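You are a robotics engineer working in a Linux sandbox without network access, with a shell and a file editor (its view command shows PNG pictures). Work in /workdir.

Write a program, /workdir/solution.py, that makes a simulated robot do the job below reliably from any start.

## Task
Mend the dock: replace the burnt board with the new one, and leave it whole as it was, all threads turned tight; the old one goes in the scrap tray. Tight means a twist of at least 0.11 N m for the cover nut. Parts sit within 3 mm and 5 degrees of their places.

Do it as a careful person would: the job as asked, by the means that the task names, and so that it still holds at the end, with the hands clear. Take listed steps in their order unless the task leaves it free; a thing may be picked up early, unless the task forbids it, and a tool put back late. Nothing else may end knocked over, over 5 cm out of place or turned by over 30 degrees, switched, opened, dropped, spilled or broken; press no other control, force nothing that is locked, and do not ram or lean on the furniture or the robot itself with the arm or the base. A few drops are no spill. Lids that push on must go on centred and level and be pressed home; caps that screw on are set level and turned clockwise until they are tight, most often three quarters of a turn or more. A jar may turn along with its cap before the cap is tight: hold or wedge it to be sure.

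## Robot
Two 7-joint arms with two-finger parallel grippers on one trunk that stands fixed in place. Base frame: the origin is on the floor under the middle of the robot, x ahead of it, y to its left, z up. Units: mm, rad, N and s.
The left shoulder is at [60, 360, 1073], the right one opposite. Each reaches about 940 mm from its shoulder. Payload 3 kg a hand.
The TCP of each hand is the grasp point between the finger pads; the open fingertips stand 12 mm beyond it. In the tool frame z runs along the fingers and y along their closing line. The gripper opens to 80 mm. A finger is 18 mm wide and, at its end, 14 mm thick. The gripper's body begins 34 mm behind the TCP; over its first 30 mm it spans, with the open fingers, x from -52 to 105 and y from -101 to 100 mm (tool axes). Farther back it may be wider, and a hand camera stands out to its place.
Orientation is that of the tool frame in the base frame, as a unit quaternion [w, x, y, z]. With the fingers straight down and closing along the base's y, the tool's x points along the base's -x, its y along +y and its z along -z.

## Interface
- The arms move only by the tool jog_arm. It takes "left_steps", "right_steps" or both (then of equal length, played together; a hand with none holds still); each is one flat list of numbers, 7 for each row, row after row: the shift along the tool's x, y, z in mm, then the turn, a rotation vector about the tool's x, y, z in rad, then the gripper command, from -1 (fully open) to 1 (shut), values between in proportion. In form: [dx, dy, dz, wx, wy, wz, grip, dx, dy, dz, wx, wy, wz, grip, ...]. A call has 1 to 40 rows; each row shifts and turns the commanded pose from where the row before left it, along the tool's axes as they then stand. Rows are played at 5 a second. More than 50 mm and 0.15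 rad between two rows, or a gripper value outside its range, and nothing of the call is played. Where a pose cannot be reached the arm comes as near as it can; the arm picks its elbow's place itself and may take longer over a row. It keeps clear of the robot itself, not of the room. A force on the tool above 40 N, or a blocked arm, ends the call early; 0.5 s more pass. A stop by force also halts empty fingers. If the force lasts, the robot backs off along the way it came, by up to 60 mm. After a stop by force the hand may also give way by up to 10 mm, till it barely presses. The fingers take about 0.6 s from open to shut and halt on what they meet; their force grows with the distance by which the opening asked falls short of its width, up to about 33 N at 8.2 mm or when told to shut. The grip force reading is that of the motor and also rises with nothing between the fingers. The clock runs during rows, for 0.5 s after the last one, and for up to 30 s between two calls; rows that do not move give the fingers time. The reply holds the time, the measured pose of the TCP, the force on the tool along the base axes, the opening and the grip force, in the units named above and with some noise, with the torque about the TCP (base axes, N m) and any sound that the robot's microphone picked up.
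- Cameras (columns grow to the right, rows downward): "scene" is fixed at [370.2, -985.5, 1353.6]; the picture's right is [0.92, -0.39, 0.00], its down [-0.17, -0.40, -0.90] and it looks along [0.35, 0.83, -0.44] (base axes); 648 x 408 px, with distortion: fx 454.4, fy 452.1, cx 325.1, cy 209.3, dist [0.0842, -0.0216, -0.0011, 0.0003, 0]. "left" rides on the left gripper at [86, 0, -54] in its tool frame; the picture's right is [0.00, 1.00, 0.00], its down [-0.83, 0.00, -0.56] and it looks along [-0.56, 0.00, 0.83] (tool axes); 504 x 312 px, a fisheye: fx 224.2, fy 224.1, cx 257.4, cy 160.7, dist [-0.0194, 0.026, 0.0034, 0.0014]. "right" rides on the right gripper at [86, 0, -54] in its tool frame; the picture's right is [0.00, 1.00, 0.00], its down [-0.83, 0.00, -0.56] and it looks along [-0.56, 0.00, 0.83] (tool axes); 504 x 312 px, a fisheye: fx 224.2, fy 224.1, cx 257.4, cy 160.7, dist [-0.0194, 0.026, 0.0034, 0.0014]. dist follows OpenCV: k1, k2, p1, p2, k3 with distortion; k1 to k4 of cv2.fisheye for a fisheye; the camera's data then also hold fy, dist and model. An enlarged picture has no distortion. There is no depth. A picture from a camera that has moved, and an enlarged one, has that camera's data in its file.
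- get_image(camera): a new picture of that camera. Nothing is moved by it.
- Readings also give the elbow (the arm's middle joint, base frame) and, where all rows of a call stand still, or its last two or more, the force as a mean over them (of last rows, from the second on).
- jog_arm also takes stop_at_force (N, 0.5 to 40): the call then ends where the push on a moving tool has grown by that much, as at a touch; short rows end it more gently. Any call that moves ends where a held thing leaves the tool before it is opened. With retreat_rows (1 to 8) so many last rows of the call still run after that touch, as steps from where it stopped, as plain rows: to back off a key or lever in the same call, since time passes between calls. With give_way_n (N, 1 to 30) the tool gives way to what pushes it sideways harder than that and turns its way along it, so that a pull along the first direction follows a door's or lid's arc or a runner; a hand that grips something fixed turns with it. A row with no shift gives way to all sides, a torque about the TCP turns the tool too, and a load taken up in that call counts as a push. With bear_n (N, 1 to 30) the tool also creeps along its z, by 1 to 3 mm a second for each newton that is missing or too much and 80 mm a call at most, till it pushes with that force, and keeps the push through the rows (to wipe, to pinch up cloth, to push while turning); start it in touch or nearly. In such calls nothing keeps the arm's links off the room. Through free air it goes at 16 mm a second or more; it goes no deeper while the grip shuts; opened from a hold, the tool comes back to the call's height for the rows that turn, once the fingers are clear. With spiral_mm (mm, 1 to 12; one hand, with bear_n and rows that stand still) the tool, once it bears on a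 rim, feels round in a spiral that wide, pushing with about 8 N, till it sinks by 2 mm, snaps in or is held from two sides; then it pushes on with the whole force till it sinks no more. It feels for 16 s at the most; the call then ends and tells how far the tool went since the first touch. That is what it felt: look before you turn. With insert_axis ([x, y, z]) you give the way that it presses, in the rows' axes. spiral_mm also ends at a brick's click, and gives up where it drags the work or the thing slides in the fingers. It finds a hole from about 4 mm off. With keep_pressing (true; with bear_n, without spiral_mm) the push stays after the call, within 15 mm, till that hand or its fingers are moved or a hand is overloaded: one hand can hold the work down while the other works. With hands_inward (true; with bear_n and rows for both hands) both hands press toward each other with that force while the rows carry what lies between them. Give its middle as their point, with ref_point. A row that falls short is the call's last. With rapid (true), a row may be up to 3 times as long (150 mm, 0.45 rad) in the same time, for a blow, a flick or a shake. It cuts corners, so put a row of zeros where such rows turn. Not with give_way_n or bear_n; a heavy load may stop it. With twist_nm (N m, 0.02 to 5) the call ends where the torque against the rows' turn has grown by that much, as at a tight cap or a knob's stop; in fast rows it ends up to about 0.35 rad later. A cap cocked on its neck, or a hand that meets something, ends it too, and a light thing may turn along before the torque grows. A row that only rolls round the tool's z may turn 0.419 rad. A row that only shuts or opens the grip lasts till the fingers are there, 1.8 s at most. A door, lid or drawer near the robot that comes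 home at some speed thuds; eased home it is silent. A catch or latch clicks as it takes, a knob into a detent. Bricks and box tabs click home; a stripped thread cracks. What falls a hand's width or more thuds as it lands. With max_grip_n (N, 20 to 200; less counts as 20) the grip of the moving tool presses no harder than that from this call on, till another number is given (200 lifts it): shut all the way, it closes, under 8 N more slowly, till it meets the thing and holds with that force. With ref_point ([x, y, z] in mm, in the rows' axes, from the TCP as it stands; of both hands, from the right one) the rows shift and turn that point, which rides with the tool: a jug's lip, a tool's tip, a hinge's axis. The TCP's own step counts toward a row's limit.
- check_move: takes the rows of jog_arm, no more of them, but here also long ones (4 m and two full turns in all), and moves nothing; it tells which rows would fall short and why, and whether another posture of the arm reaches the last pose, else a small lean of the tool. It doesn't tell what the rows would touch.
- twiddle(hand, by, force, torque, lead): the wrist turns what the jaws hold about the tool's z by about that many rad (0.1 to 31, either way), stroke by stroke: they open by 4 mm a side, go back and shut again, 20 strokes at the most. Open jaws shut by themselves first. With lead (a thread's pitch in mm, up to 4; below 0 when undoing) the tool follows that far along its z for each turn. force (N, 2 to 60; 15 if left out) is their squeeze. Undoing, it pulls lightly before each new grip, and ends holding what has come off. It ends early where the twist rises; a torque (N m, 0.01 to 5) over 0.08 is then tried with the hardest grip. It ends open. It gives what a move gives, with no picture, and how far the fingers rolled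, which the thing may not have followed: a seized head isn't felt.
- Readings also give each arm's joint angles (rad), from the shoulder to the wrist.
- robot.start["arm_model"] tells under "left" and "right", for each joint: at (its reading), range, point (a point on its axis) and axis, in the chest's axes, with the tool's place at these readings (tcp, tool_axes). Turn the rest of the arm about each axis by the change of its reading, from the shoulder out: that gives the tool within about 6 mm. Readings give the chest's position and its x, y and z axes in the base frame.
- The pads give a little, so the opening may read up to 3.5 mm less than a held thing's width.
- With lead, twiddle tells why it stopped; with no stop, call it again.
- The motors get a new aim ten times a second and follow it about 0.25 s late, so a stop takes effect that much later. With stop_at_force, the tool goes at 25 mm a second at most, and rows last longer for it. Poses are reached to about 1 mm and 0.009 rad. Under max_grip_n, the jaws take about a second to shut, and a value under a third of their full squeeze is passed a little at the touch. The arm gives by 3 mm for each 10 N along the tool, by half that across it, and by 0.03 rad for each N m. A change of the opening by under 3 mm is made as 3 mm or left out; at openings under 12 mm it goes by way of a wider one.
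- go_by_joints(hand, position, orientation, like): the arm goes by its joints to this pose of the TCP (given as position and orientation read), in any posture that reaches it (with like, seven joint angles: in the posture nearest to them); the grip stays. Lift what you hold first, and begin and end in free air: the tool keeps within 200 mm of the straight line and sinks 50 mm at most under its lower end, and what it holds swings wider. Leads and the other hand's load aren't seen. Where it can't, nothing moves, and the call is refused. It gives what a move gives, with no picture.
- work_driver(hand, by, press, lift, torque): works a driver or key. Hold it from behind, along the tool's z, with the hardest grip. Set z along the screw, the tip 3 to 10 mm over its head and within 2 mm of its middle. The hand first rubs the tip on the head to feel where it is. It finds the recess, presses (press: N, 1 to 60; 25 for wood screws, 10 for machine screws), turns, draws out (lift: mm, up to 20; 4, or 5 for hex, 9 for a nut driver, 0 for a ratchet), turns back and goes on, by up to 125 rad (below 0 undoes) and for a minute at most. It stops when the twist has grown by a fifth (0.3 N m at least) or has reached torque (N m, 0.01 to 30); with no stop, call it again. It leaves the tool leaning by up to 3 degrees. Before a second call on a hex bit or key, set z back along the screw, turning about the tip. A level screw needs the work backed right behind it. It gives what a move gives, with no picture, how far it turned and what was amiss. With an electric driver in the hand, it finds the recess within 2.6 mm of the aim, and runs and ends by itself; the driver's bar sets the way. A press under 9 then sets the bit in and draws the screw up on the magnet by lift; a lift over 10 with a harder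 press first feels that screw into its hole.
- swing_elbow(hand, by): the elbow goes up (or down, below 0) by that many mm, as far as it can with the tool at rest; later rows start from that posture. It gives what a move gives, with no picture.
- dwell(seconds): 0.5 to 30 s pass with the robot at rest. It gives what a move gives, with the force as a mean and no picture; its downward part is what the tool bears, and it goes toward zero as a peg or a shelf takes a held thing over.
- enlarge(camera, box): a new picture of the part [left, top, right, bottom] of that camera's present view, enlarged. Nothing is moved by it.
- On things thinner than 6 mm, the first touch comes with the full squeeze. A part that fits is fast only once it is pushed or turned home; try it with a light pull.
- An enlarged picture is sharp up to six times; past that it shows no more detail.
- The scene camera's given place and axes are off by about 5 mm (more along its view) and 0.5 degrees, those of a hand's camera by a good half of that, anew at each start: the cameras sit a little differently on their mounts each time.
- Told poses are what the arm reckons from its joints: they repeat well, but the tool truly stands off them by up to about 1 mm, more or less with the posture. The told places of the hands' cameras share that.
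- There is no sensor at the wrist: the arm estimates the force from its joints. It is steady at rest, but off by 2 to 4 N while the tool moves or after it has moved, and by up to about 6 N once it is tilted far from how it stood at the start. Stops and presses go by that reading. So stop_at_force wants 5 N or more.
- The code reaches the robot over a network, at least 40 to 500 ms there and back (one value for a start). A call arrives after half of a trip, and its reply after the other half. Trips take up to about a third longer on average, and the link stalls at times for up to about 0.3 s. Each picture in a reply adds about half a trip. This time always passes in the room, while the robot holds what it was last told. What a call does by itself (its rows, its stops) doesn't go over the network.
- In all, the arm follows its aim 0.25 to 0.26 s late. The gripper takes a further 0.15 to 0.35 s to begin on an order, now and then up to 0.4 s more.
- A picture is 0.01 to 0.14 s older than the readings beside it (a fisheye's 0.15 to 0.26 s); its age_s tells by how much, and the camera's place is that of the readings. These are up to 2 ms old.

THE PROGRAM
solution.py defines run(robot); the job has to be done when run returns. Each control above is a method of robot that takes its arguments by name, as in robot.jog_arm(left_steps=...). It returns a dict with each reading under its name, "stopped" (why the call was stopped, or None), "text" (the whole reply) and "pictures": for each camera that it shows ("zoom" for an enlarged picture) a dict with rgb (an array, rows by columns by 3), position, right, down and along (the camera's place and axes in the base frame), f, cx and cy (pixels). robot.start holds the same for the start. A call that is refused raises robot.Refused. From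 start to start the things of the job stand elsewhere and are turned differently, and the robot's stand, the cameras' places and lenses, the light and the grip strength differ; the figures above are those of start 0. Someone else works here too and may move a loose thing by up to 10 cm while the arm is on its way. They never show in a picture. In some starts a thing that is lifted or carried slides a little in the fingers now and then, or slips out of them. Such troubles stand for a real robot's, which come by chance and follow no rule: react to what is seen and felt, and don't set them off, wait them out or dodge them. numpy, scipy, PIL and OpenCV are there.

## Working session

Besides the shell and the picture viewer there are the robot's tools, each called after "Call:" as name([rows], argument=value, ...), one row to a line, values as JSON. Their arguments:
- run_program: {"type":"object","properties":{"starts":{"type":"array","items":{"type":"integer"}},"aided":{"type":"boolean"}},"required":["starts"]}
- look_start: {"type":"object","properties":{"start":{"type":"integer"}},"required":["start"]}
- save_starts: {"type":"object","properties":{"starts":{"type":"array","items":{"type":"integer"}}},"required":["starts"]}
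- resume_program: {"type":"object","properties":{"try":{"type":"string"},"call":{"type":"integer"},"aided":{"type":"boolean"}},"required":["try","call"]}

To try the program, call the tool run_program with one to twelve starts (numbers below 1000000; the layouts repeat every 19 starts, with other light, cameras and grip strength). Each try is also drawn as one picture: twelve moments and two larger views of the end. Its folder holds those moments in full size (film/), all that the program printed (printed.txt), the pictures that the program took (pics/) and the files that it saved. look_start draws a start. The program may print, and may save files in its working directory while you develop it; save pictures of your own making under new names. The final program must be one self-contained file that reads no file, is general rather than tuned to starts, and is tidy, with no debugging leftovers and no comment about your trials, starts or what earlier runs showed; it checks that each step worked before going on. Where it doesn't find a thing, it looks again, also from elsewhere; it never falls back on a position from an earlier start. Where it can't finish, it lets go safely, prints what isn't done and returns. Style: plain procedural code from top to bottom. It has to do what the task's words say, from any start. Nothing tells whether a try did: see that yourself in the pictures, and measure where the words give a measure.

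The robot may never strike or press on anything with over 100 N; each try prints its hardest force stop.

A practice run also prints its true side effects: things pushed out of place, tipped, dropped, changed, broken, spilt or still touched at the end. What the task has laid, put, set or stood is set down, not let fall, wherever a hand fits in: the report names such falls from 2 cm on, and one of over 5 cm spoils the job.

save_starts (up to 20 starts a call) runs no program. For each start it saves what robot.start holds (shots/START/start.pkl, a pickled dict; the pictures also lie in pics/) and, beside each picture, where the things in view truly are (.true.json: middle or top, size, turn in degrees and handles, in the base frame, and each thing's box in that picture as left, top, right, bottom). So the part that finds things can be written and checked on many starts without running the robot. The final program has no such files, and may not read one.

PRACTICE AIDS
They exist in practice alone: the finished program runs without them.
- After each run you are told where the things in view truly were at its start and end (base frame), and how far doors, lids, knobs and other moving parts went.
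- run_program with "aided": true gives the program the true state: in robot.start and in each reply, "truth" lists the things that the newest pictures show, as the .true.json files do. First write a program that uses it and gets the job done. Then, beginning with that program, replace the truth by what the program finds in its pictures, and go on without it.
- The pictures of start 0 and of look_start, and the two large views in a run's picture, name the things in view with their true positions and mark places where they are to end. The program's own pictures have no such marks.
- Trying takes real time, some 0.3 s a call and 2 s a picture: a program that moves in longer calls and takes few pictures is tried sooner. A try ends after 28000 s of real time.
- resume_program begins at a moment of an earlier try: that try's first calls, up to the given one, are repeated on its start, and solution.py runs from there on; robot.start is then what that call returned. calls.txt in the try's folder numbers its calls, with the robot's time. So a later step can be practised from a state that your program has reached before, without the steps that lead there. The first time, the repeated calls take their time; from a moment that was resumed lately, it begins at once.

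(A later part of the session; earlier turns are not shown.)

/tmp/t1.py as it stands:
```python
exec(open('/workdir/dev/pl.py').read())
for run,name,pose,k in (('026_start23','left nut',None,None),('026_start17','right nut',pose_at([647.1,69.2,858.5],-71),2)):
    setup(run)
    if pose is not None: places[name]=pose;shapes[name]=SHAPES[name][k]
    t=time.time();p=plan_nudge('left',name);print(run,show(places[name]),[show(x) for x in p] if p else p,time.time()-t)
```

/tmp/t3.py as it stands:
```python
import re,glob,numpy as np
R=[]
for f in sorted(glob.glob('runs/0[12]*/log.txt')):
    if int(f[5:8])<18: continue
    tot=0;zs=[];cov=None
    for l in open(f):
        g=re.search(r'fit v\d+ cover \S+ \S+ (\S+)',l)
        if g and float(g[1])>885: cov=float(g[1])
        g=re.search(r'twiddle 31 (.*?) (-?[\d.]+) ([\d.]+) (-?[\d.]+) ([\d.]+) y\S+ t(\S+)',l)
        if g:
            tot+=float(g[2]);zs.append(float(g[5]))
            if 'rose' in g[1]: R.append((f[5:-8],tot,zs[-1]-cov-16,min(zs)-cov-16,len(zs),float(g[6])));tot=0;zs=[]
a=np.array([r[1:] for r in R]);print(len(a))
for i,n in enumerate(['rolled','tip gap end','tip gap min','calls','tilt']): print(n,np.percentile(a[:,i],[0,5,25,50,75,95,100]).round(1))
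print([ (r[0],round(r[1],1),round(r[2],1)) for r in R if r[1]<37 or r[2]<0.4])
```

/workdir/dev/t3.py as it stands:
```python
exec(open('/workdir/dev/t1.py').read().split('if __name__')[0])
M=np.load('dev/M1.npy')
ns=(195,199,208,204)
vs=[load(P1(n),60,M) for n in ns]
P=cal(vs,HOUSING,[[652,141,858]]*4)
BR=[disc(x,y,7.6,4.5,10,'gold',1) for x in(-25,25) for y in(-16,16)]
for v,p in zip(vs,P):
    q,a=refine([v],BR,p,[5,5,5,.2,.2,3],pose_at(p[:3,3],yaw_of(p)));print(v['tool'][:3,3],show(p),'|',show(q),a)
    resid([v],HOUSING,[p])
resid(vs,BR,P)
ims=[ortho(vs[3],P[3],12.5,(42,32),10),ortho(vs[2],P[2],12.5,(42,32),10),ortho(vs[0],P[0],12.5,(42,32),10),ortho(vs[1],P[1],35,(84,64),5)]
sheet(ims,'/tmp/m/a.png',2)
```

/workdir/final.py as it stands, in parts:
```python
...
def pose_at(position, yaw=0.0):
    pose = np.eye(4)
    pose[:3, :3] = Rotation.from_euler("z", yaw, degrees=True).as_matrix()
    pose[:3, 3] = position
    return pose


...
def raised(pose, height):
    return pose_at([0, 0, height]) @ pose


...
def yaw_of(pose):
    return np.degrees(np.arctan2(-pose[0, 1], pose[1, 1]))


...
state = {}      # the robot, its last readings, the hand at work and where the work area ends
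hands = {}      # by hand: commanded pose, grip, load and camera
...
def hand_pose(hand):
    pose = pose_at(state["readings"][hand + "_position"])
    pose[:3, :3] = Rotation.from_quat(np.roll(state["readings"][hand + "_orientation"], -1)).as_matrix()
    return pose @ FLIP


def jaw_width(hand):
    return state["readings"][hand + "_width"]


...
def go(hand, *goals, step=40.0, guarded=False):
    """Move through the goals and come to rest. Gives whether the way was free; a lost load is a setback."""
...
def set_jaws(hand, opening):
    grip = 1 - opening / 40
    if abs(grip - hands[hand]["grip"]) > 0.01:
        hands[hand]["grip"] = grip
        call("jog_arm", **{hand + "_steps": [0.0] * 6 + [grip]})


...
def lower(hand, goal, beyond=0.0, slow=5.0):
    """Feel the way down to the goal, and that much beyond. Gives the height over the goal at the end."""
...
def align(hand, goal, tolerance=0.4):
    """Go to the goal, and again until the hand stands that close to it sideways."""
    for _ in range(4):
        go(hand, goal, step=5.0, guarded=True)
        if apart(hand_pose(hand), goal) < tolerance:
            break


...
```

Call:
run_program(starts=[38,39,40,41,42,43,44,45,46,47])

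```text
start 38: the program ran to its end; ended at 1583 s after 448 calls; force stops 0; side effects: none; picture: runs/028_start38/film.png
truly, at the start (base frame, mm): dock housing middle [756.0, 119.0, 881.0], turned -96.0 degrees; new board middle [849.0, 306.0, 866.0], turned 170.0 degrees; dock cover middle [756.0, 119.0, 904.0], turned -96.0 degrees; cover nut middle [762.0, 175.0, 902.0], turned -96.0 degrees; cover nut middle [749.0, 64.0, 902.0], turned -96.0 degrees; scrap tray top [764.0, -65.0, 862.0], turned -91.0 degrees; foam pad middle [767.0, 263.0, 862.0], turned -91.0 degrees; scrap tray middle [764.0, -65.0, 870.0], turned -91.0 degrees; repair mat middle [765.0, 103.0, 854.0], turned -91.0 degrees
truly, at the end (base frame, mm): dock housing middle [754.0, 119.0, 881.0], turned -98.0 degrees; new board middle [754.0, 119.0, 876.0], turned -98.0 degrees; shield can middle [754.0, 119.0, 876.0], turned -98.0 degrees; dock cover middle [753.0, 120.0, 904.0], turned -98.0 degrees; cover nut middle [761.0, 174.0, 902.0], turned 175.0 degrees; cover nut middle [746.0, 64.0, 902.0], turned -144.0 degrees; burnt board middle [765.0, -76.0, 870.0], turned 93.0 degrees; scrap tray top [764.0, -65.0, 862.0], turned -91.0 degrees; dock leaflet middle [783.0, -472.0, 983.0], turned -88.0 degrees
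truly, parts that move: escape key switch slides from 0 (shut) to 0 (open) mm: -0 at the start, -0 to -0 on the way, -0 at the end; tilde key switch slides from 0 (shut) to 0 (open) mm: -0 at the start, -0 to -0 on the way, -0 at the end; rewind key switch slides from 0 (shut) to 0 (open) mm: -0 at the start, -0 to -0 on the way, -0 at the end; tab key switch slides from 0 (shut) to 0 (open) mm: -0 at the start, -0 to -0 on the way, -0 at the end; quote key switch slides from 0 (shut) to 0 (open) mm: -0 at the start, -0 to -0 on the way, -0 at the end; menu key switch slides from 0 (shut) to 0 (open) mm: -0 at the start, -0 to -0 on the way, -0 at the end; one key switch slides from 0 (shut) to 0 (open) mm: -0 at the start, -0 to -0 on the way, -0 at the end; shift key switch slides from 0 (shut) to 0 (open) mm: -0 at the start, -0 to -0 on the way, -0 at the end
Setback: the new board slipped out of the fingers.
Setback: the new board slipped out of the fingers.
Setback: the shield did not go into its place.
The dock is mended.
real 1770

start 39: the program ran to its end; ended at 1312 s after 334 calls; force stops 0; side effects: none; picture: runs/028_start39/film.png
truly, at the start (base frame, mm): dock housing middle [653.0, 141.0, 881.0], turned -95.0 degrees; new board middle [640.0, 359.0, 866.0], turned -21.0 degrees; dock cover middle [653.0, 141.0, 904.0], turned -95.0 degrees; cover nut middle [658.0, 196.0, 902.0], turned -95.0 degrees; cover nut middle [648.0, 85.0, 902.0], turned -95.0 degrees; scrap tray top [611.0, -26.0, 862.0], turned -152.0 degrees; scrap tray middle [611.0, -26.0, 870.0], turned -152.0 degrees; foam pad middle [633.0, 287.0, 862.0], turned -90.0 degrees; repair mat middle [634.0, 127.0, 854.0], turned -90.0 degrees
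truly, at the end (base frame, mm): dock housing middle [658.0, 140.0, 881.0], turned -94.0 degrees; dock cover middle [658.0, 140.0, 904.0], turned -94.0 degrees; cover nut middle [662.0, 196.0, 902.0], turned -145.0 degrees; cover nut middle [654.0, 84.0, 902.0], turned -147.0 degrees; burnt board middle [608.0, -28.0, 870.0], turned -106.0 degrees; scrap tray top [612.0, -26.0, 862.0], turned -152.0 degrees; dock leaflet middle [629.0, -429.0, 983.0], turned -89.0 degrees; foam pad middle [634.0, 287.0, 862.0], turned -90.0 degrees
truly, parts that move: tilde key switch slides from 0 (shut) to 0 (open) mm: -0 at the start, -0 to -0 on the way, -0 at the end; escape key switch slides from 0 (shut) to 0 (open) mm: -0 at the start, -0 to -0 on the way, -0 at the end; quote key switch slides from 0 (shut) to 0 (open) mm: -0 at the start, -0 to -0 on the way, -0 at the end; function key switch slides from 0 (shut) to 0 (open) mm: -0 at the start, -0 to -0 on the way, -0 at the end; tab key switch slides from 0 (shut) to 0 (open) mm: -0 at the start, -0 to -0 on the way, -0 at the end; rewind key switch slides from 0 (shut) to 0 (open) mm: -0 at the start, -0 to -0 on the way, -0 at the end; menu key switch slides from 0 (shut) to 0 (open) mm: -0 at the start, -0 to -0 on the way, -0 at the end; one key switch slides from 0 (shut) to 0 (open) mm: -0 at the start, -0 to -0 on the way, -0 at the end
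The dock is mended.
real 1473

start 40: the program ran to its end; ended at 1364 s after 357 calls; force stops 0; side effects: none; picture: runs/028_start40/film.png
truly, at the start (base frame, mm): dock housing middle [640.0, -55.0, 881.0], turned -97.0 degrees; new board middle [698.0, 86.0, 866.0], turned -105.0 degrees; dock cover middle [640.0, -55.0, 904.0], turned -97.0 degrees; cover nut middle [647.0, 1.0, 902.0], turned -97.0 degrees; cover nut middle [634.0, -110.0, 902.0], turned -97.0 degrees; scrap tray top [626.0, -210.0, 862.0], turned -95.0 degrees; foam pad middle [654.0, 117.0, 862.0], turned -95.0 degrees; repair mat middle [640.0, -43.0, 854.0], turned -95.0 degrees; dock leaflet middle [634.0, -588.0, 983.0], turned -94.0 degrees; scrap tray middle [626.0, -210.0, 870.0], turned -95.0 degrees; needle file middle [781.0, -41.0, 855.0], turned -90.0 degrees; printed spacer block middle [820.0, 200.0, 857.0], turned -85.0 degrees; keyboard circuit board middle [846.0, -27.0, 857.0], turned -88.0 degrees
truly, at the end (base frame, mm): dock housing middle [639.0, -55.0, 881.0], turned -98.0 degrees; dock cover middle [638.0, -54.0, 904.0], turned -97.0 degrees; cover nut middle [646.0, 0.0, 902.0], turned -143.0 degrees; cover nut middle [631.0, -111.0, 902.0], turned 165.0 degrees; burnt board middle [614.0, -202.0, 870.0], turned -95.0 degrees; scrap tray top [626.0, -210.0, 862.0], turned -95.0 degrees; dock leaflet middle [634.0, -588.0, 983.0], turned -94.0 degrees
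truly, parts that move: quote key switch slides from 0 (shut) to 0 (open) mm: -0 at the start, -0 to -0 on the way, -0 at the end; function key switch slides from 0 (shut) to 0 (open) mm: -0 at the start, -0 to -0 on the way, -0 at the end; tilde key switch slides from 0 (shut) to 0 (open) mm: -0 at the start, -0 to -0 on the way, -0 at the end; tab key switch slides from 0 (shut) to 0 (open) mm: -0 at the start, -0 to -0 on the way, -0 at the end; shift key switch slides from 0 (shut) to 0 (open) mm: -0 at the start, -0 to -0 on the way, -0 at the end; escape key switch slides from 0 (shut) to 0 (open) mm: -0 at the start, -0 to -0 on the way, -0 at the end; one key switch slides from 0 (shut) to 0 (open) mm: -0 at the start, -0 to -0 on the way, -0 at the end; z key switch slides from 0 (shut) to 0 (open) mm: -0 at the start, -0 to -0 on the way, -0 at the end
The dock is mended.
real 1599

start 41: the program ran to its end; ended at 1286 s after 353 calls; force stops 0; side effects: none; picture: runs/028_start41/film.png
truly, at the start (base frame, mm): dock housing middle [744.0, 137.0, 881.0], turned -85.0 degrees; new board middle [788.0, 355.0, 866.0], turned 14.0 degrees; dock cover middle [744.0, 137.0, 904.0], turned -85.0 degrees; cover nut middle [739.0, 193.0, 902.0], turned -85.0 degrees; cover nut middle [749.0, 81.0, 902.0], turned -85.0 degrees; scrap tray top [746.0, -9.0, 862.0], turned 179.0 degrees; dock leaflet middle [721.0, -356.0, 983.0], turned -89.0 degrees; scrap tray middle [746.0, -9.0, 870.0], turned 179.0 degrees; repair mat middle [728.0, 130.0, 854.0], turned -88.0 degrees; foam pad middle [723.0, 289.0, 862.0], turned -88.0 degrees
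truly, at the end (base frame, mm): dock housing middle [743.0, 138.0, 881.0], turned -84.0 degrees; dock cover middle [743.0, 139.0, 904.0], turned -84.0 degrees; cover nut middle [737.0, 194.0, 902.0], turned -151.0 degrees; cover nut middle [748.0, 83.0, 902.0], turned -143.0 degrees; burnt board middle [734.0, -8.0, 870.0], turned -89.0 degrees; scrap tray top [746.0, -9.0, 862.0], turned 179.0 degrees; dock leaflet middle [721.0, -356.0, 983.0], turned -89.0 degrees
truly, parts that move: function key switch slides from 0 (shut) to 0 (open) mm: -0 at the start, -0 to -0 on the way, -0 at the end; quote key switch slides from 0 (shut) to 0 (open) mm: -0 at the start, -0 to -0 on the way, -0 at the end; shift key switch slides from 0 (shut) to 0 (open) mm: -0 at the start, -0 to -0 on the way, -0 at the end; tilde key switch slides from 0 (shut) to 0 (open) mm: -0 at the start, -0 to -0 on the way, -0 at the end; tab key switch slides from 0 (shut) to 0 (open) mm: -0 at the start, -0 to -0 on the way, -0 at the end; escape key switch slides from 0 (shut) to 0 (open) mm: -0 at the start, -0 to -0 on the way, -0 at the end; a key switch slides from 0 (shut) to 0 (open) mm: -0 at the start, -0 to -0 on the way, -0 at the end
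Setback: the left nut lies otherwise than planned for.
The dock is mended.
real 1604

start 42: the program ran to its end; ended at 1364 s after 343 calls; force stops 0; side effects: none; picture: runs/028_start42/film.png
truly, at the start (base frame, mm): dock housing middle [794.0, 198.0, 881.0], turned -90.0 degrees; new board middle [867.0, 352.0, 866.0], turned -77.0 degrees; dock cover middle [794.0, 198.0, 904.0], turned -90.0 degrees; cover nut middle [793.0, 254.0, 902.0], turned -90.0 degrees; cover nut middle [794.0, 142.0, 902.0], turned -90.0 degrees; scrap tray top [768.0, 50.0, 862.0], turned -175.0 degrees; foam pad middle [791.0, 332.0, 862.0], turned -94.0 degrees; scrap tray middle [768.0, 50.0, 870.0], turned -175.0 degrees
truly, at the end (base frame, mm): dock housing middle [793.0, 197.0, 881.0], turned -91.0 degrees; dock cover middle [793.0, 197.0, 904.0], turned -91.0 degrees; cover nut middle [794.0, 253.0, 902.0], turned -142.0 degrees; cover nut middle [792.0, 141.0, 902.0], turned 168.0 degrees; burnt board middle [760.0, 50.0, 870.0], turned -90.0 degrees; scrap tray top [768.0, 50.0, 862.0], turned -175.0 degrees; dock leaflet middle [771.0, -380.0, 983.0], turned -91.0 degrees
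truly, parts that move: escape key switch slides from 0 (shut) to 0 (open) mm: -0 at the start, -0 to -0 on the way, -0 at the end; tilde key switch slides from 0 (shut) to 0 (open) mm: -0 at the start, -0 to -0 on the way, -0 at the end; tab key switch slides from 0 (shut) to 0 (open) mm: -0 at the start, -0 to -0 on the way, -0 at the end; rewind key switch slides from 0 (shut) to 0 (open) mm: -0 at the start, -0 to -0 on the way, -0 at the end; quote key switch slides from 0 (shut) to 0 (open) mm: -0 at the start, -0 to -0 on the way, -0 at the end; menu key switch slides from 0 (shut) to 0 (open) mm: -0 at the start, -0 to -0 on the way, -0 at the end; up key switch slides from 0 (shut) to 0 (open) mm: -0 at the start, -0 to -0 on the way, -0 at the end; down key switch slides from 0 (shut) to 0 (open) mm: -0 at the start, -0 to -0 on the way, -0 at the end
The dock is mended.
real 1674

start 43: the program ran to its end; ended at 1298 s after 343 calls; force stops 0; side effects: none; picture: runs/028_start43/film.png
truly, at the start (base frame, mm): dock housing middle [612.0, 59.0, 881.0], turned -96.0 degrees; new board middle [630.0, 251.0, 872.0], turned -40.0 degrees; dock cover middle [612.0, 59.0, 904.0], turned -96.0 degrees; cover nut middle [618.0, 115.0, 902.0], turned -96.0 degrees; cover nut middle [607.0, 4.0, 902.0], turned -96.0 degrees; scrap tray top [594.0, -90.0, 862.0], turned 90.0 degrees; foam pad middle [616.0, 201.0, 862.0], turned -91.0 degrees; scrap tray middle [594.0, -90.0, 870.0], turned 90.0 degrees; printed spacer block middle [820.0, 250.0, 857.0], turned -85.0 degrees; cover glass middle [820.0, 410.0, 851.0], turned -94.0 degrees; repair mat middle [614.0, 41.0, 854.0], turned -91.0 degrees; dock leaflet middle [616.0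, -489.0, 983.0], turned -91.0 degrees; audio board middle [810.0, 570.0, 853.0], turned -96.0 degrees; alcohol spray trigger middle [970.0, 551.0, 1030.0], turned to -0.0 degrees (shut 0.0, open 20.0); sanding block middle [940.0, 390.0, 865.0], turned -86.0 degrees
truly, at the end (base frame, mm): dock housing middle [610.0, 60.0, 881.0], turned -95.0 degrees; dock cover middle [611.0, 60.0, 904.0], turned -95.0 degrees; cover nut middle [615.0, 116.0, 902.0], turned -157.0 degrees; cover nut middle [605.0, 4.0, 902.0], turned -153.0 degrees; burnt board middle [597.0, -94.0, 870.0], turned -97.0 degrees; scrap tray top [594.0, -90.0, 862.0], turned 90.0 degrees; dock leaflet middle [616.0, -489.0, 983.0], turned -91.0 degrees
truly, parts that move: alcohol spray trigger turns from 0 (shut) to 20 (open) degrees: -0 at the start, -0 to -0 on the way, -0 at the end; tilde key switch slides from 0 (shut) to 0 (open) mm: -0 at the start, -0 to -0 on the way, -0 at the end; tab key switch slides from 0 (shut) to 0 (open) mm: -0 at the start, -0 to -0 on the way, -0 at the end; quote key switch slides from 0 (shut) to 0 (open) mm: -0 at the start, -0 to -0 on the way, -0 at the end; shift key switch slides from 0 (shut) to 0 (open) mm: -0 at the start, -0 to -0 on the way, -0 at the end; function key switch slides from 0 (shut) to 0 (open) mm: -0 at the start, -0 to -0 on the way, -0 at the end; a key switch slides from 0 (shut) to 0 (open) mm: -0 at the start, -0 to -0 on the way, -0 at the end; escape key switch slides from 0 (shut) to 0 (open) mm: -0 at the start, -0 to -0 on the way, -0 at the end
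The dock is mended.
real 1506

start 44: the program ran to its end; ended at 1391 s after 391 calls; force stops 0; side effects: none; picture: runs/028_start44/film.png
truly, at the start (base frame, mm): dock housing middle [674.0, 34.0, 881.0], turned -93.0 degrees; new board middle [774.0, -7.0, 864.0], turned -166.0 degrees; dock cover middle [674.0, 34.0, 904.0], turned -93.0 degrees; cover nut middle [677.0, 90.0, 902.0], turned -93.0 degrees; cover nut middle [671.0, -22.0, 902.0], turned -93.0 degrees; scrap tray top [720.0, -134.0, 862.0], turned 61.0 degrees; foam pad middle [689.0, 162.0, 862.0], turned -94.0 degrees; dock leaflet middle [681.0, -497.0, 983.0], turned -89.0 degrees; scrap tray middle [720.0, -134.0, 870.0], turned 61.0 degrees; printed spacer block middle [870.0, 250.0, 857.0], turned -85.0 degrees; cover glass middle [870.0, 410.0, 851.0], turned -94.0 degrees; repair mat middle [676.0, 3.0, 854.0], turned -94.0 degrees; needle file middle [831.0, 9.0, 855.0], turned -90.0 degrees
truly, at the end (base frame, mm): dock housing middle [672.0, 34.0, 881.0], turned -93.0 degrees; new board middle [673.0, 34.0, 876.0], turned -93.0 degrees; shield can middle [672.0, 33.0, 876.0], turned -93.0 degrees; dock cover middle [672.0, 34.0, 904.0], turned -92.0 degrees; cover nut middle [675.0, 90.0, 902.0], turned -169.0 degrees; cover nut middle [670.0, -22.0, 902.0], turned -164.0 degrees; burnt board middle [719.0, -137.0, 870.0], turned 106.0 degrees; scrap tray top [720.0, -134.0, 862.0], turned 61.0 degrees; dock leaflet middle [681.0, -497.0, 983.0], turned -89.0 degrees
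truly, parts that move: escape key switch slides from 0 (shut) to 0 (open) mm: -0 at the start, -0 to -0 on the way, -0 at the end; tilde key switch slides from 0 (shut) to 0 (open) mm: -0 at the start, -0 to -0 on the way, -0 at the end; tab key switch slides from 0 (shut) to 0 (open) mm: -0 at the start, -0 to -0 on the way, -0 at the end; quote key switch slides from 0 (shut) to 0 (open) mm: -0 at the start, -0 to -0 on the way, -0 at the end; rewind key switch slides from 0 (shut) to 0 (open) mm: -0 at the start, -0 to -0 on the way, -0 at the end; shift key switch slides from 0 (shut) to 0 (open) mm: -0 at the start, -0 to -0 on the way, -0 at the end; function key switch slides from 0 (shut) to 0 (open) mm: -0 at the start, -0 to -0 on the way, -0 at the end; a key switch slides from 0 (shut) to 0 (open) mm: -0 at the start, -0 to -0 on the way, -0 at the end
The dock is mended.
real 1620

start 45: the program ran to its end; ended at 1385 s after 358 calls; force stops 0; side effects: none; picture: runs/028_start45/film.png
truly, at the start (base frame, mm): dock housing middle [727.0, -22.0, 881.0], turned -89.0 degrees; new board middle [645.0, 121.0, 866.0], turned 22.0 degrees; dock cover middle [727.0, -22.0, 904.0], turned -89.0 degrees; cover nut middle [726.0, 34.0, 902.0], turned -89.0 degrees; cover nut middle [728.0, -78.0, 902.0], turned -89.0 degrees; scrap tray top [744.0, -171.0, 862.0], turned -86.0 degrees; foam pad middle [722.0, 156.0, 862.0], turned -86.0 degrees; dock leaflet middle [732.0, -499.0, 983.0], turned -94.0 degrees; repair mat middle [733.0, -4.0, 854.0], turned -86.0 degrees; scrap tray middle [744.0, -171.0, 870.0], turned -86.0 degrees; printed spacer block middle [920.0, 250.0, 857.0], turned -85.0 degrees; cover glass middle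 [920.0, 410.0, 851.0], turned -94.0 degrees; needle file middle [881.0, 9.0, 855.0], turned -90.0 degrees
truly, at the end (base frame, mm): dock housing middle [726.0, -22.0, 881.0], turned -89.0 degrees; new board middle [725.0, -22.0, 876.0], turned -89.0 degrees; shield can middle [725.0, -22.0, 876.0], turned -90.0 degrees; dock cover middle [725.0, -22.0, 904.0], turned -89.0 degrees; cover nut middle [725.0, 34.0, 902.0], turned -137.0 degrees; cover nut middle [726.0, -78.0, 902.0], turned 44.0 degrees; burnt board middle [753.0, -174.0, 870.0], turned 97.0 degrees; scrap tray top [744.0, -171.0, 862.0], turned -86.0 degrees; dock leaflet middle [732.0, -499.0, 983.0], turned -94.0 degrees
truly, parts that move: function key switch slides from 0 (shut) to 0 (open) mm: -0 at the start, -0 to -0 on the way, -0 at the end; quote key switch slides from 0 (shut) to 0 (open) mm: -0 at the start, -0 to -0 on the way, -0 at the end; shift key switch slides from 0 (shut) to 0 (open) mm: -0 at the start, -0 to -0 on the way, -0 at the end; tilde key switch slides from 0 (shut) to 0 (open) mm: -0 at the start, -0 to -0 on the way, -0 at the end; tab key switch slides from 0 (shut) to 0 (open) mm: -0 at the start, -0 to -0 on the way, -0 at the end; escape key switch slides from 0 (shut) to 0 (open) mm: -0 at the start, -0 to -0 on the way, -0 at the end; rewind key switch slides from 0 (shut) to 0 (open) mm: -0 at the start, -0 to -0 on the way, -0 at the end
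The dock is mended.
real 1516

start 46: the program ran to its end; ended at 1339 s after 345 calls; force stops 0; side effects: none; picture: runs/028_start46/film.png
truly, at the start (base frame, mm): dock housing middle [721.0, 21.0, 881.0], turned -90.0 degrees; new board middle [727.0, 281.0, 858.0], turned -156.0 degrees; dock cover middle [721.0, 21.0, 904.0], turned -90.0 degrees; cover nut middle [721.0, 77.0, 902.0], turned -90.0 degrees; cover nut middle [720.0, -35.0, 902.0], turned -90.0 degrees; scrap tray top [690.0, -135.0, 862.0], turned 71.0 degrees; scrap tray middle [690.0, -135.0, 870.0], turned 71.0 degrees; foam pad middle [745.0, 162.0, 862.0], turned -92.0 degrees; dock leaflet middle [750.0, -512.0, 983.0], turned -91.0 degrees; repair mat middle [738.0, 2.0, 854.0], turned -92.0 degrees; printed spacer block middle [920.0, 250.0, 857.0], turned -85.0 degrees; needle file middle [881.0, 9.0, 855.0], turned -90.0 degrees
truly, at the end (base frame, mm): dock housing middle [719.0, 21.0, 881.0], turned -90.0 degrees; dock cover middle [719.0, 21.0, 904.0], turned -90.0 degrees; cover nut middle [719.0, 77.0, 902.0], turned -144.0 degrees; cover nut middle [719.0, -35.0, 902.0], turned 179.0 degrees; burnt board middle [681.0, -123.0, 870.0], turned -111.0 degrees; scrap tray top [690.0, -135.0, 862.0], turned 71.0 degrees; dock leaflet middle [750.0, -512.0, 983.0], turned -91.0 degrees
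truly, parts that move: escape key switch slides from 0 (shut) to 0 (open) mm: -0 at the start, -0 to -0 on the way, -0 at the end; tilde key switch slides from 0 (shut) to 0 (open) mm: -0 at the start, -0 to -0 on the way, -0 at the end; tab key switch slides from 0 (shut) to 0 (open) mm: -0 at the start, -0 to -0 on the way, -0 at the end; quote key switch slides from 0 (shut) to 0 (open) mm: -0 at the start, -0 to -0 on the way, -0 at the end; function key switch slides from 0 (shut) to 0 (open) mm: -0 at the start, -0 to -0 on the way, -0 at the end; shift key switch slides from 0 (shut) to 0 (open) mm: -0 at the start, -0 to -0 on the way, -0 at the end; control key switch slides from 0 (shut) to 0 (open) mm: -0 at the start, -0 to -0 on the way, -0 at the end
The dock is mended.
real 1614

start 47: the program ran to its end; ended at 1292 s after 336 calls; force stops 0; side effects: none; picture: runs/028_start47/film.png
truly, at the start (base frame, mm): dock housing middle [605.0, 75.0, 881.0], turned -92.0 degrees; new board middle [503.0, 164.0, 866.0], turned 142.0 degrees; dock cover middle [605.0, 75.0, 904.0], turned -92.0 degrees; cover nut middle [607.0, 131.0, 902.0], turned -92.0 degrees; cover nut middle [603.0, 19.0, 902.0], turned -92.0 degrees; scrap tray top [591.0, -127.0, 862.0], turned -90.0 degrees; scrap tray middle [591.0, -127.0, 870.0], turned -90.0 degrees; foam pad middle [591.0, 201.0, 862.0], turned -90.0 degrees; repair mat middle [591.0, 41.0, 854.0], turned -90.0 degrees; printed spacer block middle [770.0, 250.0, 857.0], turned -85.0 degrees; needle file middle [731.0, 9.0, 855.0], turned -90.0 degrees; front panel middle [830.0, -83.0, 856.0], turned -86.0 degrees; cover glass middle [770.0, 410.0, 851.0], turned -94.0 degrees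; keyboard circuit board middle [796.0, 23.0, 857.0], turned -88.0 degrees; antistatic zip bag middle [869.0, -84.0, 857.0], turned -86.0 degrees; soldering mat middle [866.0, -83.0, 853.0], turned -90.0 degrees
truly, at the end (base frame, mm): dock housing middle [603.0, 75.0, 881.0], turned -91.0 degrees; dock cover middle [603.0, 75.0, 904.0], turned -90.0 degrees; cover nut middle [604.0, 131.0, 902.0], turned -135.0 degrees; cover nut middle [602.0, 19.0, 902.0], turned -141.0 degrees; burnt board middle [595.0, -131.0, 870.0], turned -94.0 degrees; scrap tray top [591.0, -127.0, 862.0], turned -90.0 degrees; dock leaflet middle [585.0, -510.0, 983.0], turned -90.0 degrees
truly, parts that move: escape key switch slides from 0 (shut) to 0 (open) mm: -0 at the start, -0 to -0 on the way, -0 at the end; tilde key switch slides from 0 (shut) to 0 (open) mm: -0 at the start, -0 to -0 on the way, -0 at the end; rewind key switch slides from 0 (shut) to 0 (open) mm: -0 at the start, -0 to -0 on the way, -0 at the end; tab key switch slides from 0 (shut) to 0 (open) mm: -0 at the start, -0 to -0 on the way, -0 at the end; menu key switch slides from 0 (shut) to 0 (open) mm: -0 at the start, -0 to -0 on the way, -0 at the end; one key switch slides from 0 (shut) to 0 (open) mm: -0 at the start, -0 to -0 on the way, -0 at the end; quote key switch slides from 0 (shut) to 0 (open) mm: -0 at the start, -0 to -0 on the way, -0 at the end; up key switch slides from 0 (shut) to 0 (open) mm: -0 at the start, -0 to -0 on the way, -0 at the end
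The dock is mended.
real 1622
```

```bash
cd /workdir; awk '/> fit new board/{f=1} /> fit cover/{f=0} f' runs/028_start38/log.txt | grep -v "identify.*(0\.[0-4]" | cut -c1-165 | head -150
```

```text
 745.3 > fit new board c180 q3=-0.15
 745.3  > park right c180 q3=-0.15
 761.5    fit v53 housing 755.9 120.4 858.9 y-97.0 t0.2 s0.96
 768.5    fit v54 housing 755.8 119.8 859.4 y-97.0 t0.3 s0.96
 773.2    fit v55 new board 850.0 306.9 859.2 y169.5 t0.5 s0.89
 773.2  > close_on new board {left turn180 op31 odd0.0 tilt0} [850.0 306.9 859.2 y169.5 t0.0] True c188 q3=-0.30
 783.6   lower left [853.0 306.3 875.7 y-10.5 t0.0] -> -0.44
 783.6      fit v56 new board 849.9 306.8 859.1 y169.5 t0.5 s0.75
 783.6   close_range_bias left new board -> [0.0 0.1 -0.1 y-0.1 t0.5]
 787.5  > fit_in_dock left new board c196 q3=-0.28
 789.3     stop: the held thing left the tool; the commanded pose is now the   832.3 270.7 890.9 y8.1 t0.2 0.0 F [-2.2, -2.0, -1.4]
Setback: the new board slipped out of the fingers.
 794.0 > search left new board [829.87 270.32 859.41] c200 q3=-0.38
 799.3  identify v58 new board [847.87 298.32 856.41] [856.41 871.41 895.41] -> (0.90, new board, [847.7 299.5 859.1 y173.6 t0.3])
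 799.3 > fit new board c204 q3=-0.40
 805.6    fit v59 housing 755.7 120.0 859.3 y-97.0 t0.2 s0.97
 812.8    fit v60 housing 755.8 120.1 859.3 y-97.0 t0.3 s0.96
 817.4    fit v61 new board 846.9 299.3 859.4 y173.4 t0.4 s0.89
 817.4  > close_on new board {left turn180 op31 odd0.0 tilt0} [846.9 299.3 859.4 y173.4 t0.0] True c210 q3=-0.34
 827.8   lower left [849.9 299.0 875.9 y-6.6 t0.0] -> 0.06
 827.8      fit v62 new board 846.6 299.9 859.3 y173.3 t0.5 s0.77
 827.8   close_range_bias left new board -> [0.4 -0.5 -0.1 y-0.1 t0.5]
 831.8  > fit_in_dock left new board c218 q3=-0.32
 834.5     stop: the held thing left the tool; the commanded pose is now the   807.4 218.4 921.2 y34.4 t0.2 0.0 F [-1.1, -1.3, -2.0]
Setback: the new board slipped out of the fingers.
 839.8 > search left new board [805.1 216.8 859.3] c222 q3=-0.47
 844.4  identify v64 new board [799.1 212.8 856.3] [856.3 871.3 895.3] -> (0.89, new board, [815.0 232.9 862.5 y-151.1 t7.8])
 844.4 > fit new board c226 q3=-0.42
 850.6    fit v65 housing 755.8 120.3 858.8 y-97.0 t0.2 s0.97
 860.5  choose_spot new board 1 ways -> ({left turn0 op31 odd0.0 tilt8}, [689.8 552.3 850.8 y-0.0 t0.0])
 865.8    fit v68 housing 756.1 120.3 859.1 y-97.0 t0.2 s0.97
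 869.6    fit v69 new board 813.6 232.9 863.3 y-151.3 t8.8 s0.91
 869.6  > close_on new board {left turn0 op31 odd0.0 tilt9} [689.8 552.3 850.8 y-0.0 t0.0] True c236 q3=-0.01
 879.7   lower left [818.4 235.6 879.2 y-151.3 t8.8] -> 0.14
 879.7      fit v70 new board 813.5 232.9 863.4 y-151.2 t8.4 s0.79
 879.7   close_range_bias left new board -> [0.1 -0.1 0.1 y0.0 t0.4]
 883.7  > fit_in_dock left new board c244 q3=0.04
 888.2     fit v71 new board 756.9 120.3 901.1 y-97.3 t0.9 s0.89
 888.2   hold -3.4 -0.8 16.0 y0.0 t0.7 change [ 0.1   0.71  0.48 -0.34  0.58 -0.05]
 888.2     fit v72 housing 755.9 120.6 859.2 y-96.9 t0.1 s0.88
 895.1   lower left [755.7 123.8 899.1 y-96.9 t0.7] -> -0.24
 895.1     fit v73 new board 756.1 120.5 882.7 y-97.0 t0.5 s0.89
 895.1   hold -3.1 -0.9 16.3 y0.0 t0.8 change [-0.35  0.09 -0.21 -0.03  0.07  0.02]
 895.1   > push_home left new board [756.1 120.3 869.1 y-97.0 t0.0] c251 q3=-0.14
 897.1    align 1 [-0.35  0.17 -0.25]
 900.1    lower left [755.6 123.5 885.4 y-96.9 t0.8] -> -0.15
 907.0    fit v74 housing 756.0 120.5 859.1 y-97.0 t0.2 s0.97
 909.5    fit v75 new board 755.8 119.8 869.1 y-97.0 t0.2 s0.92
 909.5  SEATED new board True [ 0.74 -0.2   0.03  0.13 -0.14  0.02]
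 909.5 fit -> True
 909.5 > fit shield c260 q3=-0.13
 912.1    fit v76 housing 756.0 120.4 859.1 y-97.0 t0.2 s0.97
 914.5    fit v77 housing 756.1 120.4 859.0 y-97.0 t0.2 s0.98
 921.1    fit v78 shield 762.3 558.8 850.4 y-97.0 t0.4 s0.96
 921.1  > close_on shield {left turn0 op58 odd0.0 tilt0} [762.3 558.8 850.4 y-97.0 t0.0] True c266 q3=-0.24
 931.3   lower left [762.3 558.8 874.9 y-97.0 t0.0] -> 0.41
 931.3      fit v79 shield 762.3 559.1 850.9 y-97.0 t0.2 s0.92
 931.3   close_range_bias left shield -> [-0.3 -0.0 0.6 y-0.1 t0.2]
 935.8  > fit_in_dock left shield c274 q3=-0.25
 946.3     fit v80 shield 758.2 120.1 901.1 y-96.9 t0.3 s0.91
 946.3   hold 0.5 -0.6 24.8 y-0.0 t0.1 change [-0.36  0.55  0.   -0.03 -0.18  0.03]
 946.3     fit v81 housing 756.0 120.6 859.1 y-96.9 t0.0 s0.95
 953.3   lower left [755.4 120.0 902.2 y-97.0 t0.1] -> -0.16
 953.3     fit v82 shield 756.8 120.5 878.1 y-96.9 t0.5 s0.90
 953.3   hold 0.6 -0.7 24.4 y-0.1 t0.1 change [-0.16  0.2   0.4   0.11 -0.    0.03]
 953.3   > push_home left shield [756.1 120.4 863.8 y-97.0 t0.0] c282 q3=-0.15
 960.0    align 4 [ 0.3  -0.24  0.54]
 962.4       stop: touch  755.5 120.3 892.6 y-97.3 t0.5 51.3 F [-2.0, -2.2, 0.4]
 964.1       stop: touch  755.7 120.2 892.7 y-97.3 t0.2 51.3 F [-1.4, -1.7, 0.7]
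 964.1    lower left [755.3 119.9 888.3 y-97.0 t0.1] -> 4.44
 966.3      fit v83 shield 756.4 119.9 876.9 y-97.4 t2.3 s0.90
 966.3    hold 0.8 -0.6 24.5 y0.0 t2.0 change [ 0.61 -0.08 -0.12  0.05 -1.87 -0.07]
 972.9    align 4 [-0.9  -0.35 -0.01]
 975.6       stop: touch  755.6 120.2 891.7 y-96.6 t2.4 51.3 F [-1.6, -0.8, -1.4]
 977.5       stop: touch  755.8 120.0 891.5 y-96.9 t2.6 51.3 F [-1.8, -1.8, -0.6]
 977.5    lower left [755.4 120.4 888.4 y-96.9 t2.0] -> 3.12
 979.6      fit v84 shield 757.3 122.5 877.9 y-96.8 t3.6 s0.90
 979.6    hold 1.0 -0.9 24.4 y-0.2 t1.2 change [-1.53  0.23  0.19 -0.23  3.16  0.24]
Setback: the shield did not go into its place.
 979.6 > set_down left [762.3 558.8 850.4 y-97.0 t0.0] c298 q3=-0.15
 996.0     stop: touch  762.8 558.4 874.7 y-97.3 t1.3 51.3 F [-1.3, -0.5, -1.3]
 996.0  lower left [761.2 557.9 874.8 y-97.2 t1.2] -> -0.12
1000.7 > fit shield c305 q3=-0.19
1007.1    fit v85 housing 756.0 120.4 859.1 y-97.0 t0.2 s0.97
1009.4    fit v86 housing 755.9 120.3 859.2 y-97.0 t0.2 s0.97
1016.2    fit v87 shield 762.7 558.8 850.5 y-97.3 t0.4 s0.97
1016.2  > close_on shield {left turn0 op58 odd0.0 tilt0} [762.7 558.8 850.5 y-97.3 t0.0] True c311 q3=-0.20
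1025.3   lower left [762.7 558.8 875.0 y-97.3 t0.0] -> 0.78
1025.3      fit v88 shield 762.8 559.4 850.8 y-97.3 t0.2 s0.94
1025.3   close_range_bias left shield -> [-0.6 0.0 0.2 y-0.0 t0.2]
1029.8  > fit_in_dock left shield c318 q3=-0.18
1040.2     fit v89 shield 755.9 119.6 899.6 y-96.9 t0.3 s0.91
1040.2   hold 0.0 -0.6 25.1 y-0.3 t0.3 change [ 0.45  0.54  0.1  -0.25 -0.24  0.27]
1040.2     fit v90 housing 756.0 120.4 859.1 y-97.0 t0.1 s0.96
1047.1   lower left [755.3 120.4 902.6 y-97.3 t0.3] -> 0.18
1047.1     fit v91 shield 756.0 121.0 878.0 y-96.9 t0.3 s0.91
1047.1   hold 0.0 -0.6 25.0 y-0.3 t0.2 change [ 0.03 -0.04  0.08  0.07 -0.08  0.03]
1047.1   > push_home left shield [755.9 120.3 864.0 y-97.0 t0.0] c326 q3=-0.09
1053.8    align 4 [0.12 0.15 0.27]
1056.7    lower left [755.4 120.3 889.0 y-97.3 t0.2] -> -0.43
1064.0    fit v92 housing 756.3 120.2 859.1 y-97.0 t0.2 s0.97
1066.3    fit v93 shield 756.7 120.4 863.7 y-97.0 t0.4 s0.89
1066.3  SEATED shield True [-0.3   0.37 -0.2  -0.07 -0.35  0.01]
1066.3 fit -> True
```

```bash
cd /workdir && sed -i "s/int(f\[5:8\])<18/int(f[5:8])<28/" /tmp/t3.py && python3 /tmp/t3.py; grep -h SOUND runs/028_*/log.txt | cut -c8-100 | sort | uniq -c | sort -rn | head; grep -h "SEATED.*True" runs/028_*/log.txt | awk '{$1="";print}' | sort | cut -c1-90
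```

```text
20
rolled [37.8 37.8 38.  38.2 38.4 38.7 39.1]
tip gap end [3.6 3.8 4.4 4.9 5.2 5.8 5.8]
tip gap min [2.1 2.2 2.7 3.  3.5 3.8 4.4]
calls [2. 3. 3. 3. 3. 3. 3.]
tilt [0.  0.  0.1 0.3 0.4 0.5 0.6]
[]
 SEATED cover True [ 0.13 0.02 -0.76 0.04 -0.34 0.48]
 SEATED cover True [ 0.15 0.12 -0.47 0.42 -0.26 0.55]
 SEATED cover True [ 0.2 -0.2 -0.63 0.28 -0.46 0.38]
 SEATED cover True [ 0.35 -0.31 -0.33 -0.01 -0.37 0.26]
 SEATED cover True [ 0.46 -0.46 -0.64 -0.37 -0.35 0.11]
 SEATED cover True [-0.02 -0.37 -0.57 0.08 -0.33 -0. ]
 SEATED cover True [-0.04 0.27 -0.76 -0.11 -0.52 -0.1 ]
 SEATED cover True [-0.23 0.38 -0.75 -0.16 -0.48 -0.06]
 SEATED cover True [-0.69 -0.39 -0.47 0.3 -0.58 0.4 ]
 SEATED cover True [-0.73 0.03 -0.71 0.18 -0.48 0.16]
 SEATED new board True [ 0.24 -0. -0.17 0.43 -0.31 0.03]
 SEATED new board True [ 0.3 -0.44 -0.43 0.39 -0.37 -0.28]
 SEATED new board True [ 0.39 0.28 -0.2 0.11 -0.36 -0.22]
 SEATED new board True [ 0.64 0.49 -0.1 0.35 -0.36 -0.16]
 SEATED new board True [ 0.74 -0.2 0.03 0.13 -0.14 0.02]
 SEATED new board True [-0.01 -0.48 -0.25 0.39 -0.24 0.07]
 SEATED new board True [-0.09 -0.34 -0.01 0.24 -0.35 0.03]
 SEATED new board True [-0.11 -0.41 0.11 -0. 0.46 0.04]
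 SEATED new board True [-0.21 0.44 -0.27 0.16 -0.38 -0.26]
 SEATED new board True [-0.32 0.65 -0.19 0.19 0.29 0.1 ]
 SEATED shield True [ 0.17 -0.34 -0.07 -0.01 -0.52 0.04]
 SEATED shield True [ 0.19 -0.3 0. -0.03 -0.49 0.07]
 SEATED shield True [ 0.3 0.24 0.02 -0.04 -0.45 0.02]
 SEATED shield True [ 0.49 -0.39 0.05 -0. -0.45 0.01]
 SEATED shield True [-0.01 -0.47 -0.11 -0. -0.53 0.35]
 SEATED shield True [-0.2 -0.16 -0.25 0.03 -0.56 -0. ]
 SEATED shield True [-0.26 0.44 -0.05 -0.06 -0.53 0.43]
 SEATED shield True [-0.3 0.37 -0.2 -0.07 -0.35 0.01]
 SEATED shield True [-0.35 0.07 0.01 -0. -0.67 0.23]
 SEATED shield True [-0.76 0.12 0.29 0.07 -0.42 0.01]
```

```bash
cd /workdir && tail -4 runs/028_start39/calls.txt && cat > dev/tq.py <<'EOF'


def run(robot):
    state.update({"robot":robot,"readings":dict(robot.start),"working":"left","right end":-np.inf})
    h='left';hands[h]=dict(aim=hand_pose(h),grip=1-jaw_width(h)/40,load=None,shoulder=np.array([60,360,1073.]))
    def truth(name):
        T=robot.get_image(camera='left')['truth'];T=T.get('things',[]) if isinstance(T,dict) else T
        return [x for x in T if x.get('name')==name]
    go(h,pose_at([600,140,1020]))
    nuts=[x['centre'] for x in truth('cover nut')];print(nuts)
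    for c,sign in zip(nuts,(1,-1)):
        set_jaws(h,30);go(h,pose_at([c[0],c[1],960]));align(h,pose_at([c[0],c[1],930]));lower(h,pose_at([c[0],c[1],912]));set_jaws(h,0)
        print('nut',c,'ccw' if sign>0 else 'cw',jaw_width(h))
        for k in range(15):
            rows=[0,0,0,0,0,-sign*(0.015 if k<8 else 0.04)*(k>0),1.0]+[0,0,0,0,0,0,1.0]*4
            r=robot.jog_arm(left_steps=[float(x) for x in rows]);state['readings'].update(r)
            T=robot.get_image(camera='left')['truth'];T=T.get('things',[]) if isinstance(T,dict) else T
            n=min([x for x in T if x.get('name')=='cover nut'],key=lambda x:abs(x['centre'][1]-c[1]),default={})
            d=[x for x in T if x.get('name')=='dock cover']
            print(k,'hand %.1f'%yaw_of(hand_pose(h)),'Tz',r['left_torque'][2],'nut',n.get('yaw'),'cover',d[0]['yaw'] if d else None,r['stopped'] or '',[l for l in r['text'].split('\n') if 'ound' in l or 'hear' in l])
        hands[h]['aim']=hand_pose(h);set_jaws(h,30);go(h,raised(hands[h]['aim'],50))
EOF
cat final.py dev/tq.py > solution.py
```

```text
331 1298.5 s enlarge
332 1303.5 s jog_arm
333 1303.8 s enlarge
334 1312.0 s jog_arm
```

Call:
resume_program(try="028_start39", call=334, aided=true)

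```text
start 39: the program ran to its end; ended at 1419 s after 82 calls; force stops 0; side effects: none; picture: runs/029_start39/film.png
truly, at the start (base frame, mm): dock housing middle [653.0, 141.0, 881.0], turned -95.0 degrees; new board middle [640.0, 359.0, 866.0], turned -21.0 degrees; dock cover middle [653.0, 141.0, 904.0], turned -95.0 degrees; cover nut middle [658.0, 196.0, 902.0], turned -95.0 degrees; cover nut middle [648.0, 85.0, 902.0], turned -95.0 degrees; scrap tray top [611.0, -26.0, 862.0], turned -152.0 degrees; scrap tray middle [611.0, -26.0, 870.0], turned -152.0 degrees; foam pad middle [633.0, 287.0, 862.0], turned -90.0 degrees; repair mat middle [634.0, 127.0, 854.0], turned -90.0 degrees
truly, at the end (base frame, mm): dock housing middle [658.0, 140.0, 881.0], turned -94.0 degrees; dock cover middle [657.0, 140.0, 904.0], turned -94.0 degrees; cover nut middle [662.0, 196.0, 902.0], turned -138.0 degrees; cover nut middle [654.0, 84.0, 902.0], turned -152.0 degrees; burnt board middle [608.0, -28.0, 870.0], turned -106.0 degrees; scrap tray top [612.0, -26.0, 862.0], turned -152.0 degrees; repair mat middle [635.0, 127.0, 854.0], turned -90.0 degrees; scrap tray middle [612.0, -26.0, 870.0], turned -152.0 degrees; needle file middle [781.0, 109.0, 855.0], turned -90.0 degrees; keyboard circuit board middle [846.0, 123.0, 857.0], turned -88.0 degrees; foam pad middle [634.0, 287.0, 862.0], turned -90.0 degrees; blanking cap middle [863.0, 151.0, 860.0], turned -88.0 degrees; front panel middle [880.0, 17.0, 856.0], turned -86.0 degrees; trackpad module middle [900.0, 29.0, 862.0], turned -89.0 degrees; antistatic zip bag middle [919.0, 16.0, 857.0], turned -86.0 degrees; soldering mat middle [916.0, 17.0, 853.0], turned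 -90.0 degrees
truly, parts that move: alcohol spray trigger turns from 0 (shut) to 20 (open) degrees: -0 at the start, -0 to -0 on the way, -0 at the end
[[662.0, 196.0, 902.0], [654.0, 84.0, 902.0]]
nut [662.0, 196.0, 902.0] ccw 16.8
0 hand 0.3 Tz 0.21 nut -146.0 cover -94.0  []
1 hand 0.9 Tz 0.09 nut -145.0 cover -94.0  []
2 hand 1.8 Tz 0.16 nut -145.0 cover -94.0  []
3 hand 2.6 Tz 0.15 nut -145.0 cover -94.0  []
4 hand 3.6 Tz 0.16 nut -145.0 cover -94.0  []
5 hand 4.2 Tz 0.16 nut -146.0 cover -94.0  []
6 hand 5.2 Tz 0.26 nut -146.0 cover -94.0  []
7 hand 6.2 Tz 0.26 nut -146.0 cover -94.0  []
8 hand 8.4 Tz 0.18 nut -146.0 cover -94.0  []
9 hand 10.4 Tz 0.08 nut -146.0 cover -94.0  []
10 hand 12.7 Tz -0.05 nut -145.0 cover -94.0  []
11 hand 15.1 Tz -0.12 nut -144.0 cover -94.0  []
12 hand 17.4 Tz 0.0 nut -142.0 cover -94.0  []
13 hand 19.6 Tz 0.03 nut -140.0 cover -94.0  []
14 hand 21.9 Tz -0.01 nut -137.0 cover -94.0  []
nut [654.0, 84.0, 902.0] cw 16.7
0 hand -0.1 Tz 0.1 nut -147.0 cover -94.0  []
1 hand -0.6 Tz 0.23 nut -147.0 cover -94.0  []
2 hand -1.5 Tz 0.18 nut -148.0 cover -94.0  []
3 hand -2.3 Tz 0.16 nut -149.0 cover -94.0  []
4 hand -3.2 Tz 0.18 nut -149.0 cover -94.0  []
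5 hand -4.0 Tz 0.14 nut -150.0 cover -94.0  []
6 hand -4.9 Tz 0.23 nut -150.0 cover -94.0  []
7 hand -5.7 Tz 0.18 nut -150.0 cover -94.0  []
8 hand -8.1 Tz 0.18 nut -151.0 cover -94.0  []
9 hand -10.2 Tz 0.13 nut -151.0 cover -94.0  []
10 hand -12.7 Tz 0.13 nut -152.0 cover -94.0  []
11 hand -15.1 Tz 0.13 nut -152.0 cover -94.0  []
12 hand -17.4 Tz 0.19 nut -152.0 cover -94.0  []
13 hand -19.6 Tz 0.07 nut -152.0 cover -94.0  []
14 hand -22.3 Tz 0.11 nut -152.0 cover -94.0  []
```

```bash
cd /workdir && cat > dev/tq.py <<'EOF'


def run(robot):
    state.update({"robot":robot,"readings":dict(robot.start),"working":"left","right end":-np.inf})
    h='left';hands[h]=dict(aim=hand_pose(h),grip=1-jaw_width(h)/40,load=None,shoulder=np.array([60,360,1073.]))
    def truth(name):
        T=robot.get_image(camera='left')['truth'];T=T.get('things',[]) if isinstance(T,dict) else T
        return [x for x in T if x.get('name')==name]
    go(h,pose_at([600,140,1020]))
    nuts=[x['centre'] for x in truth('cover nut')]
    out=open('tq.txt','w')
    def sweep_(c,steps,grip,look=True):
        for d in steps:
            r=robot.jog_arm(left_steps=[0,0,0,0,0,float(-np.radians(d)),grip]+[0,0,0,0,0,0,grip]*3);state['readings'].update(r)
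            tz=[robot.jog_arm(left_steps=[0,0,0,0,0,0,grip])['left_torque'][2] for _ in range(8)]
            n=min(truth('cover nut'),key=lambda x:abs(x['centre'][1]-c[1]),default={}) if look else {}
            print('%.1f %.3f %.3f %s'%(yaw_of(hand_pose(h)),np.mean(tz),np.std(tz),n.get('yaw')),file=out)
        hands[h]['aim']=hand_pose(h)
    for c,steps in zip(nuts,([0]+[4]*12+[-4]*20,[0]+[-2]*4+[-4]*5+[4]*14)):
        set_jaws(h,30);go(h,pose_at([c[0],c[1],960]));align(h,pose_at([c[0],c[1],930]));lower(h,pose_at([c[0],c[1],912]))
        print('open',file=out);sweep_(c,[0,4,4,4,-4,-4,-4,-4,-4,-4,4,4,4],hands[h]['grip'],False)
        set_jaws(h,0);print('shut',jaw_width(h),file=out);sweep_(c,steps,1.0)
        set_jaws(h,30);go(h,raised(hands[h]['aim'],50))
    out.close()
EOF
cat final.py dev/tq.py > solution.py
```

```text
(no output)
```

Call:
resume_program(try="028_start39", call=334, aided=true)

```text
start 39: the program ran to its end; ended at 2162 s after 826 calls; force stops 0; side effects: none; picture: runs/030_start39/film.png
truly, at the start (base frame, mm): dock housing middle [653.0, 141.0, 881.0], turned -95.0 degrees; new board middle [640.0, 359.0, 866.0], turned -21.0 degrees; dock cover middle [653.0, 141.0, 904.0], turned -95.0 degrees; cover nut middle [658.0, 196.0, 902.0], turned -95.0 degrees; cover nut middle [648.0, 85.0, 902.0], turned -95.0 degrees; scrap tray top [611.0, -26.0, 862.0], turned -152.0 degrees; scrap tray middle [611.0, -26.0, 870.0], turned -152.0 degrees; foam pad middle [633.0, 287.0, 862.0], turned -90.0 degrees; repair mat middle [634.0, 127.0, 854.0], turned -90.0 degrees
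truly, at the end (base frame, mm): dock housing middle [654.0, 135.0, 881.0], turned -98.0 degrees; dock cover middle [653.0, 135.0, 904.0], turned -98.0 degrees; cover nut middle [662.0, 190.0, 902.0], turned -161.0 degrees; cover nut middle [646.0, 79.0, 902.0], turned -132.0 degrees; burnt board middle [609.0, -31.0, 870.0], turned -106.0 degrees; scrap tray top [612.0, -29.0, 862.0], turned -152.0 degrees; repair mat middle [635.0, 124.0, 854.0], turned -90.0 degrees; scrap tray middle [612.0, -29.0, 870.0], turned -152.0 degrees; needle file middle [781.0, 109.0, 855.0], turned -90.0 degrees; keyboard circuit board middle [846.0, 123.0, 857.0], turned -88.0 degrees; foam pad middle [634.0, 284.0, 862.0], turned -90.0 degrees; front panel middle [880.0, 17.0, 856.0], turned -86.0 degrees; trackpad module middle [900.0, 29.0, 862.0], turned -89.0 degrees; trackpad module middle [901.0, 20.0, 863.0], turned -48.0 degrees; antistatic zip bag middle [919.0, 16.0, 857.0], turned -86.0 degrees; soldering mat middle [916.0, 17.0, 853.0], turned -90.0 degrees
```

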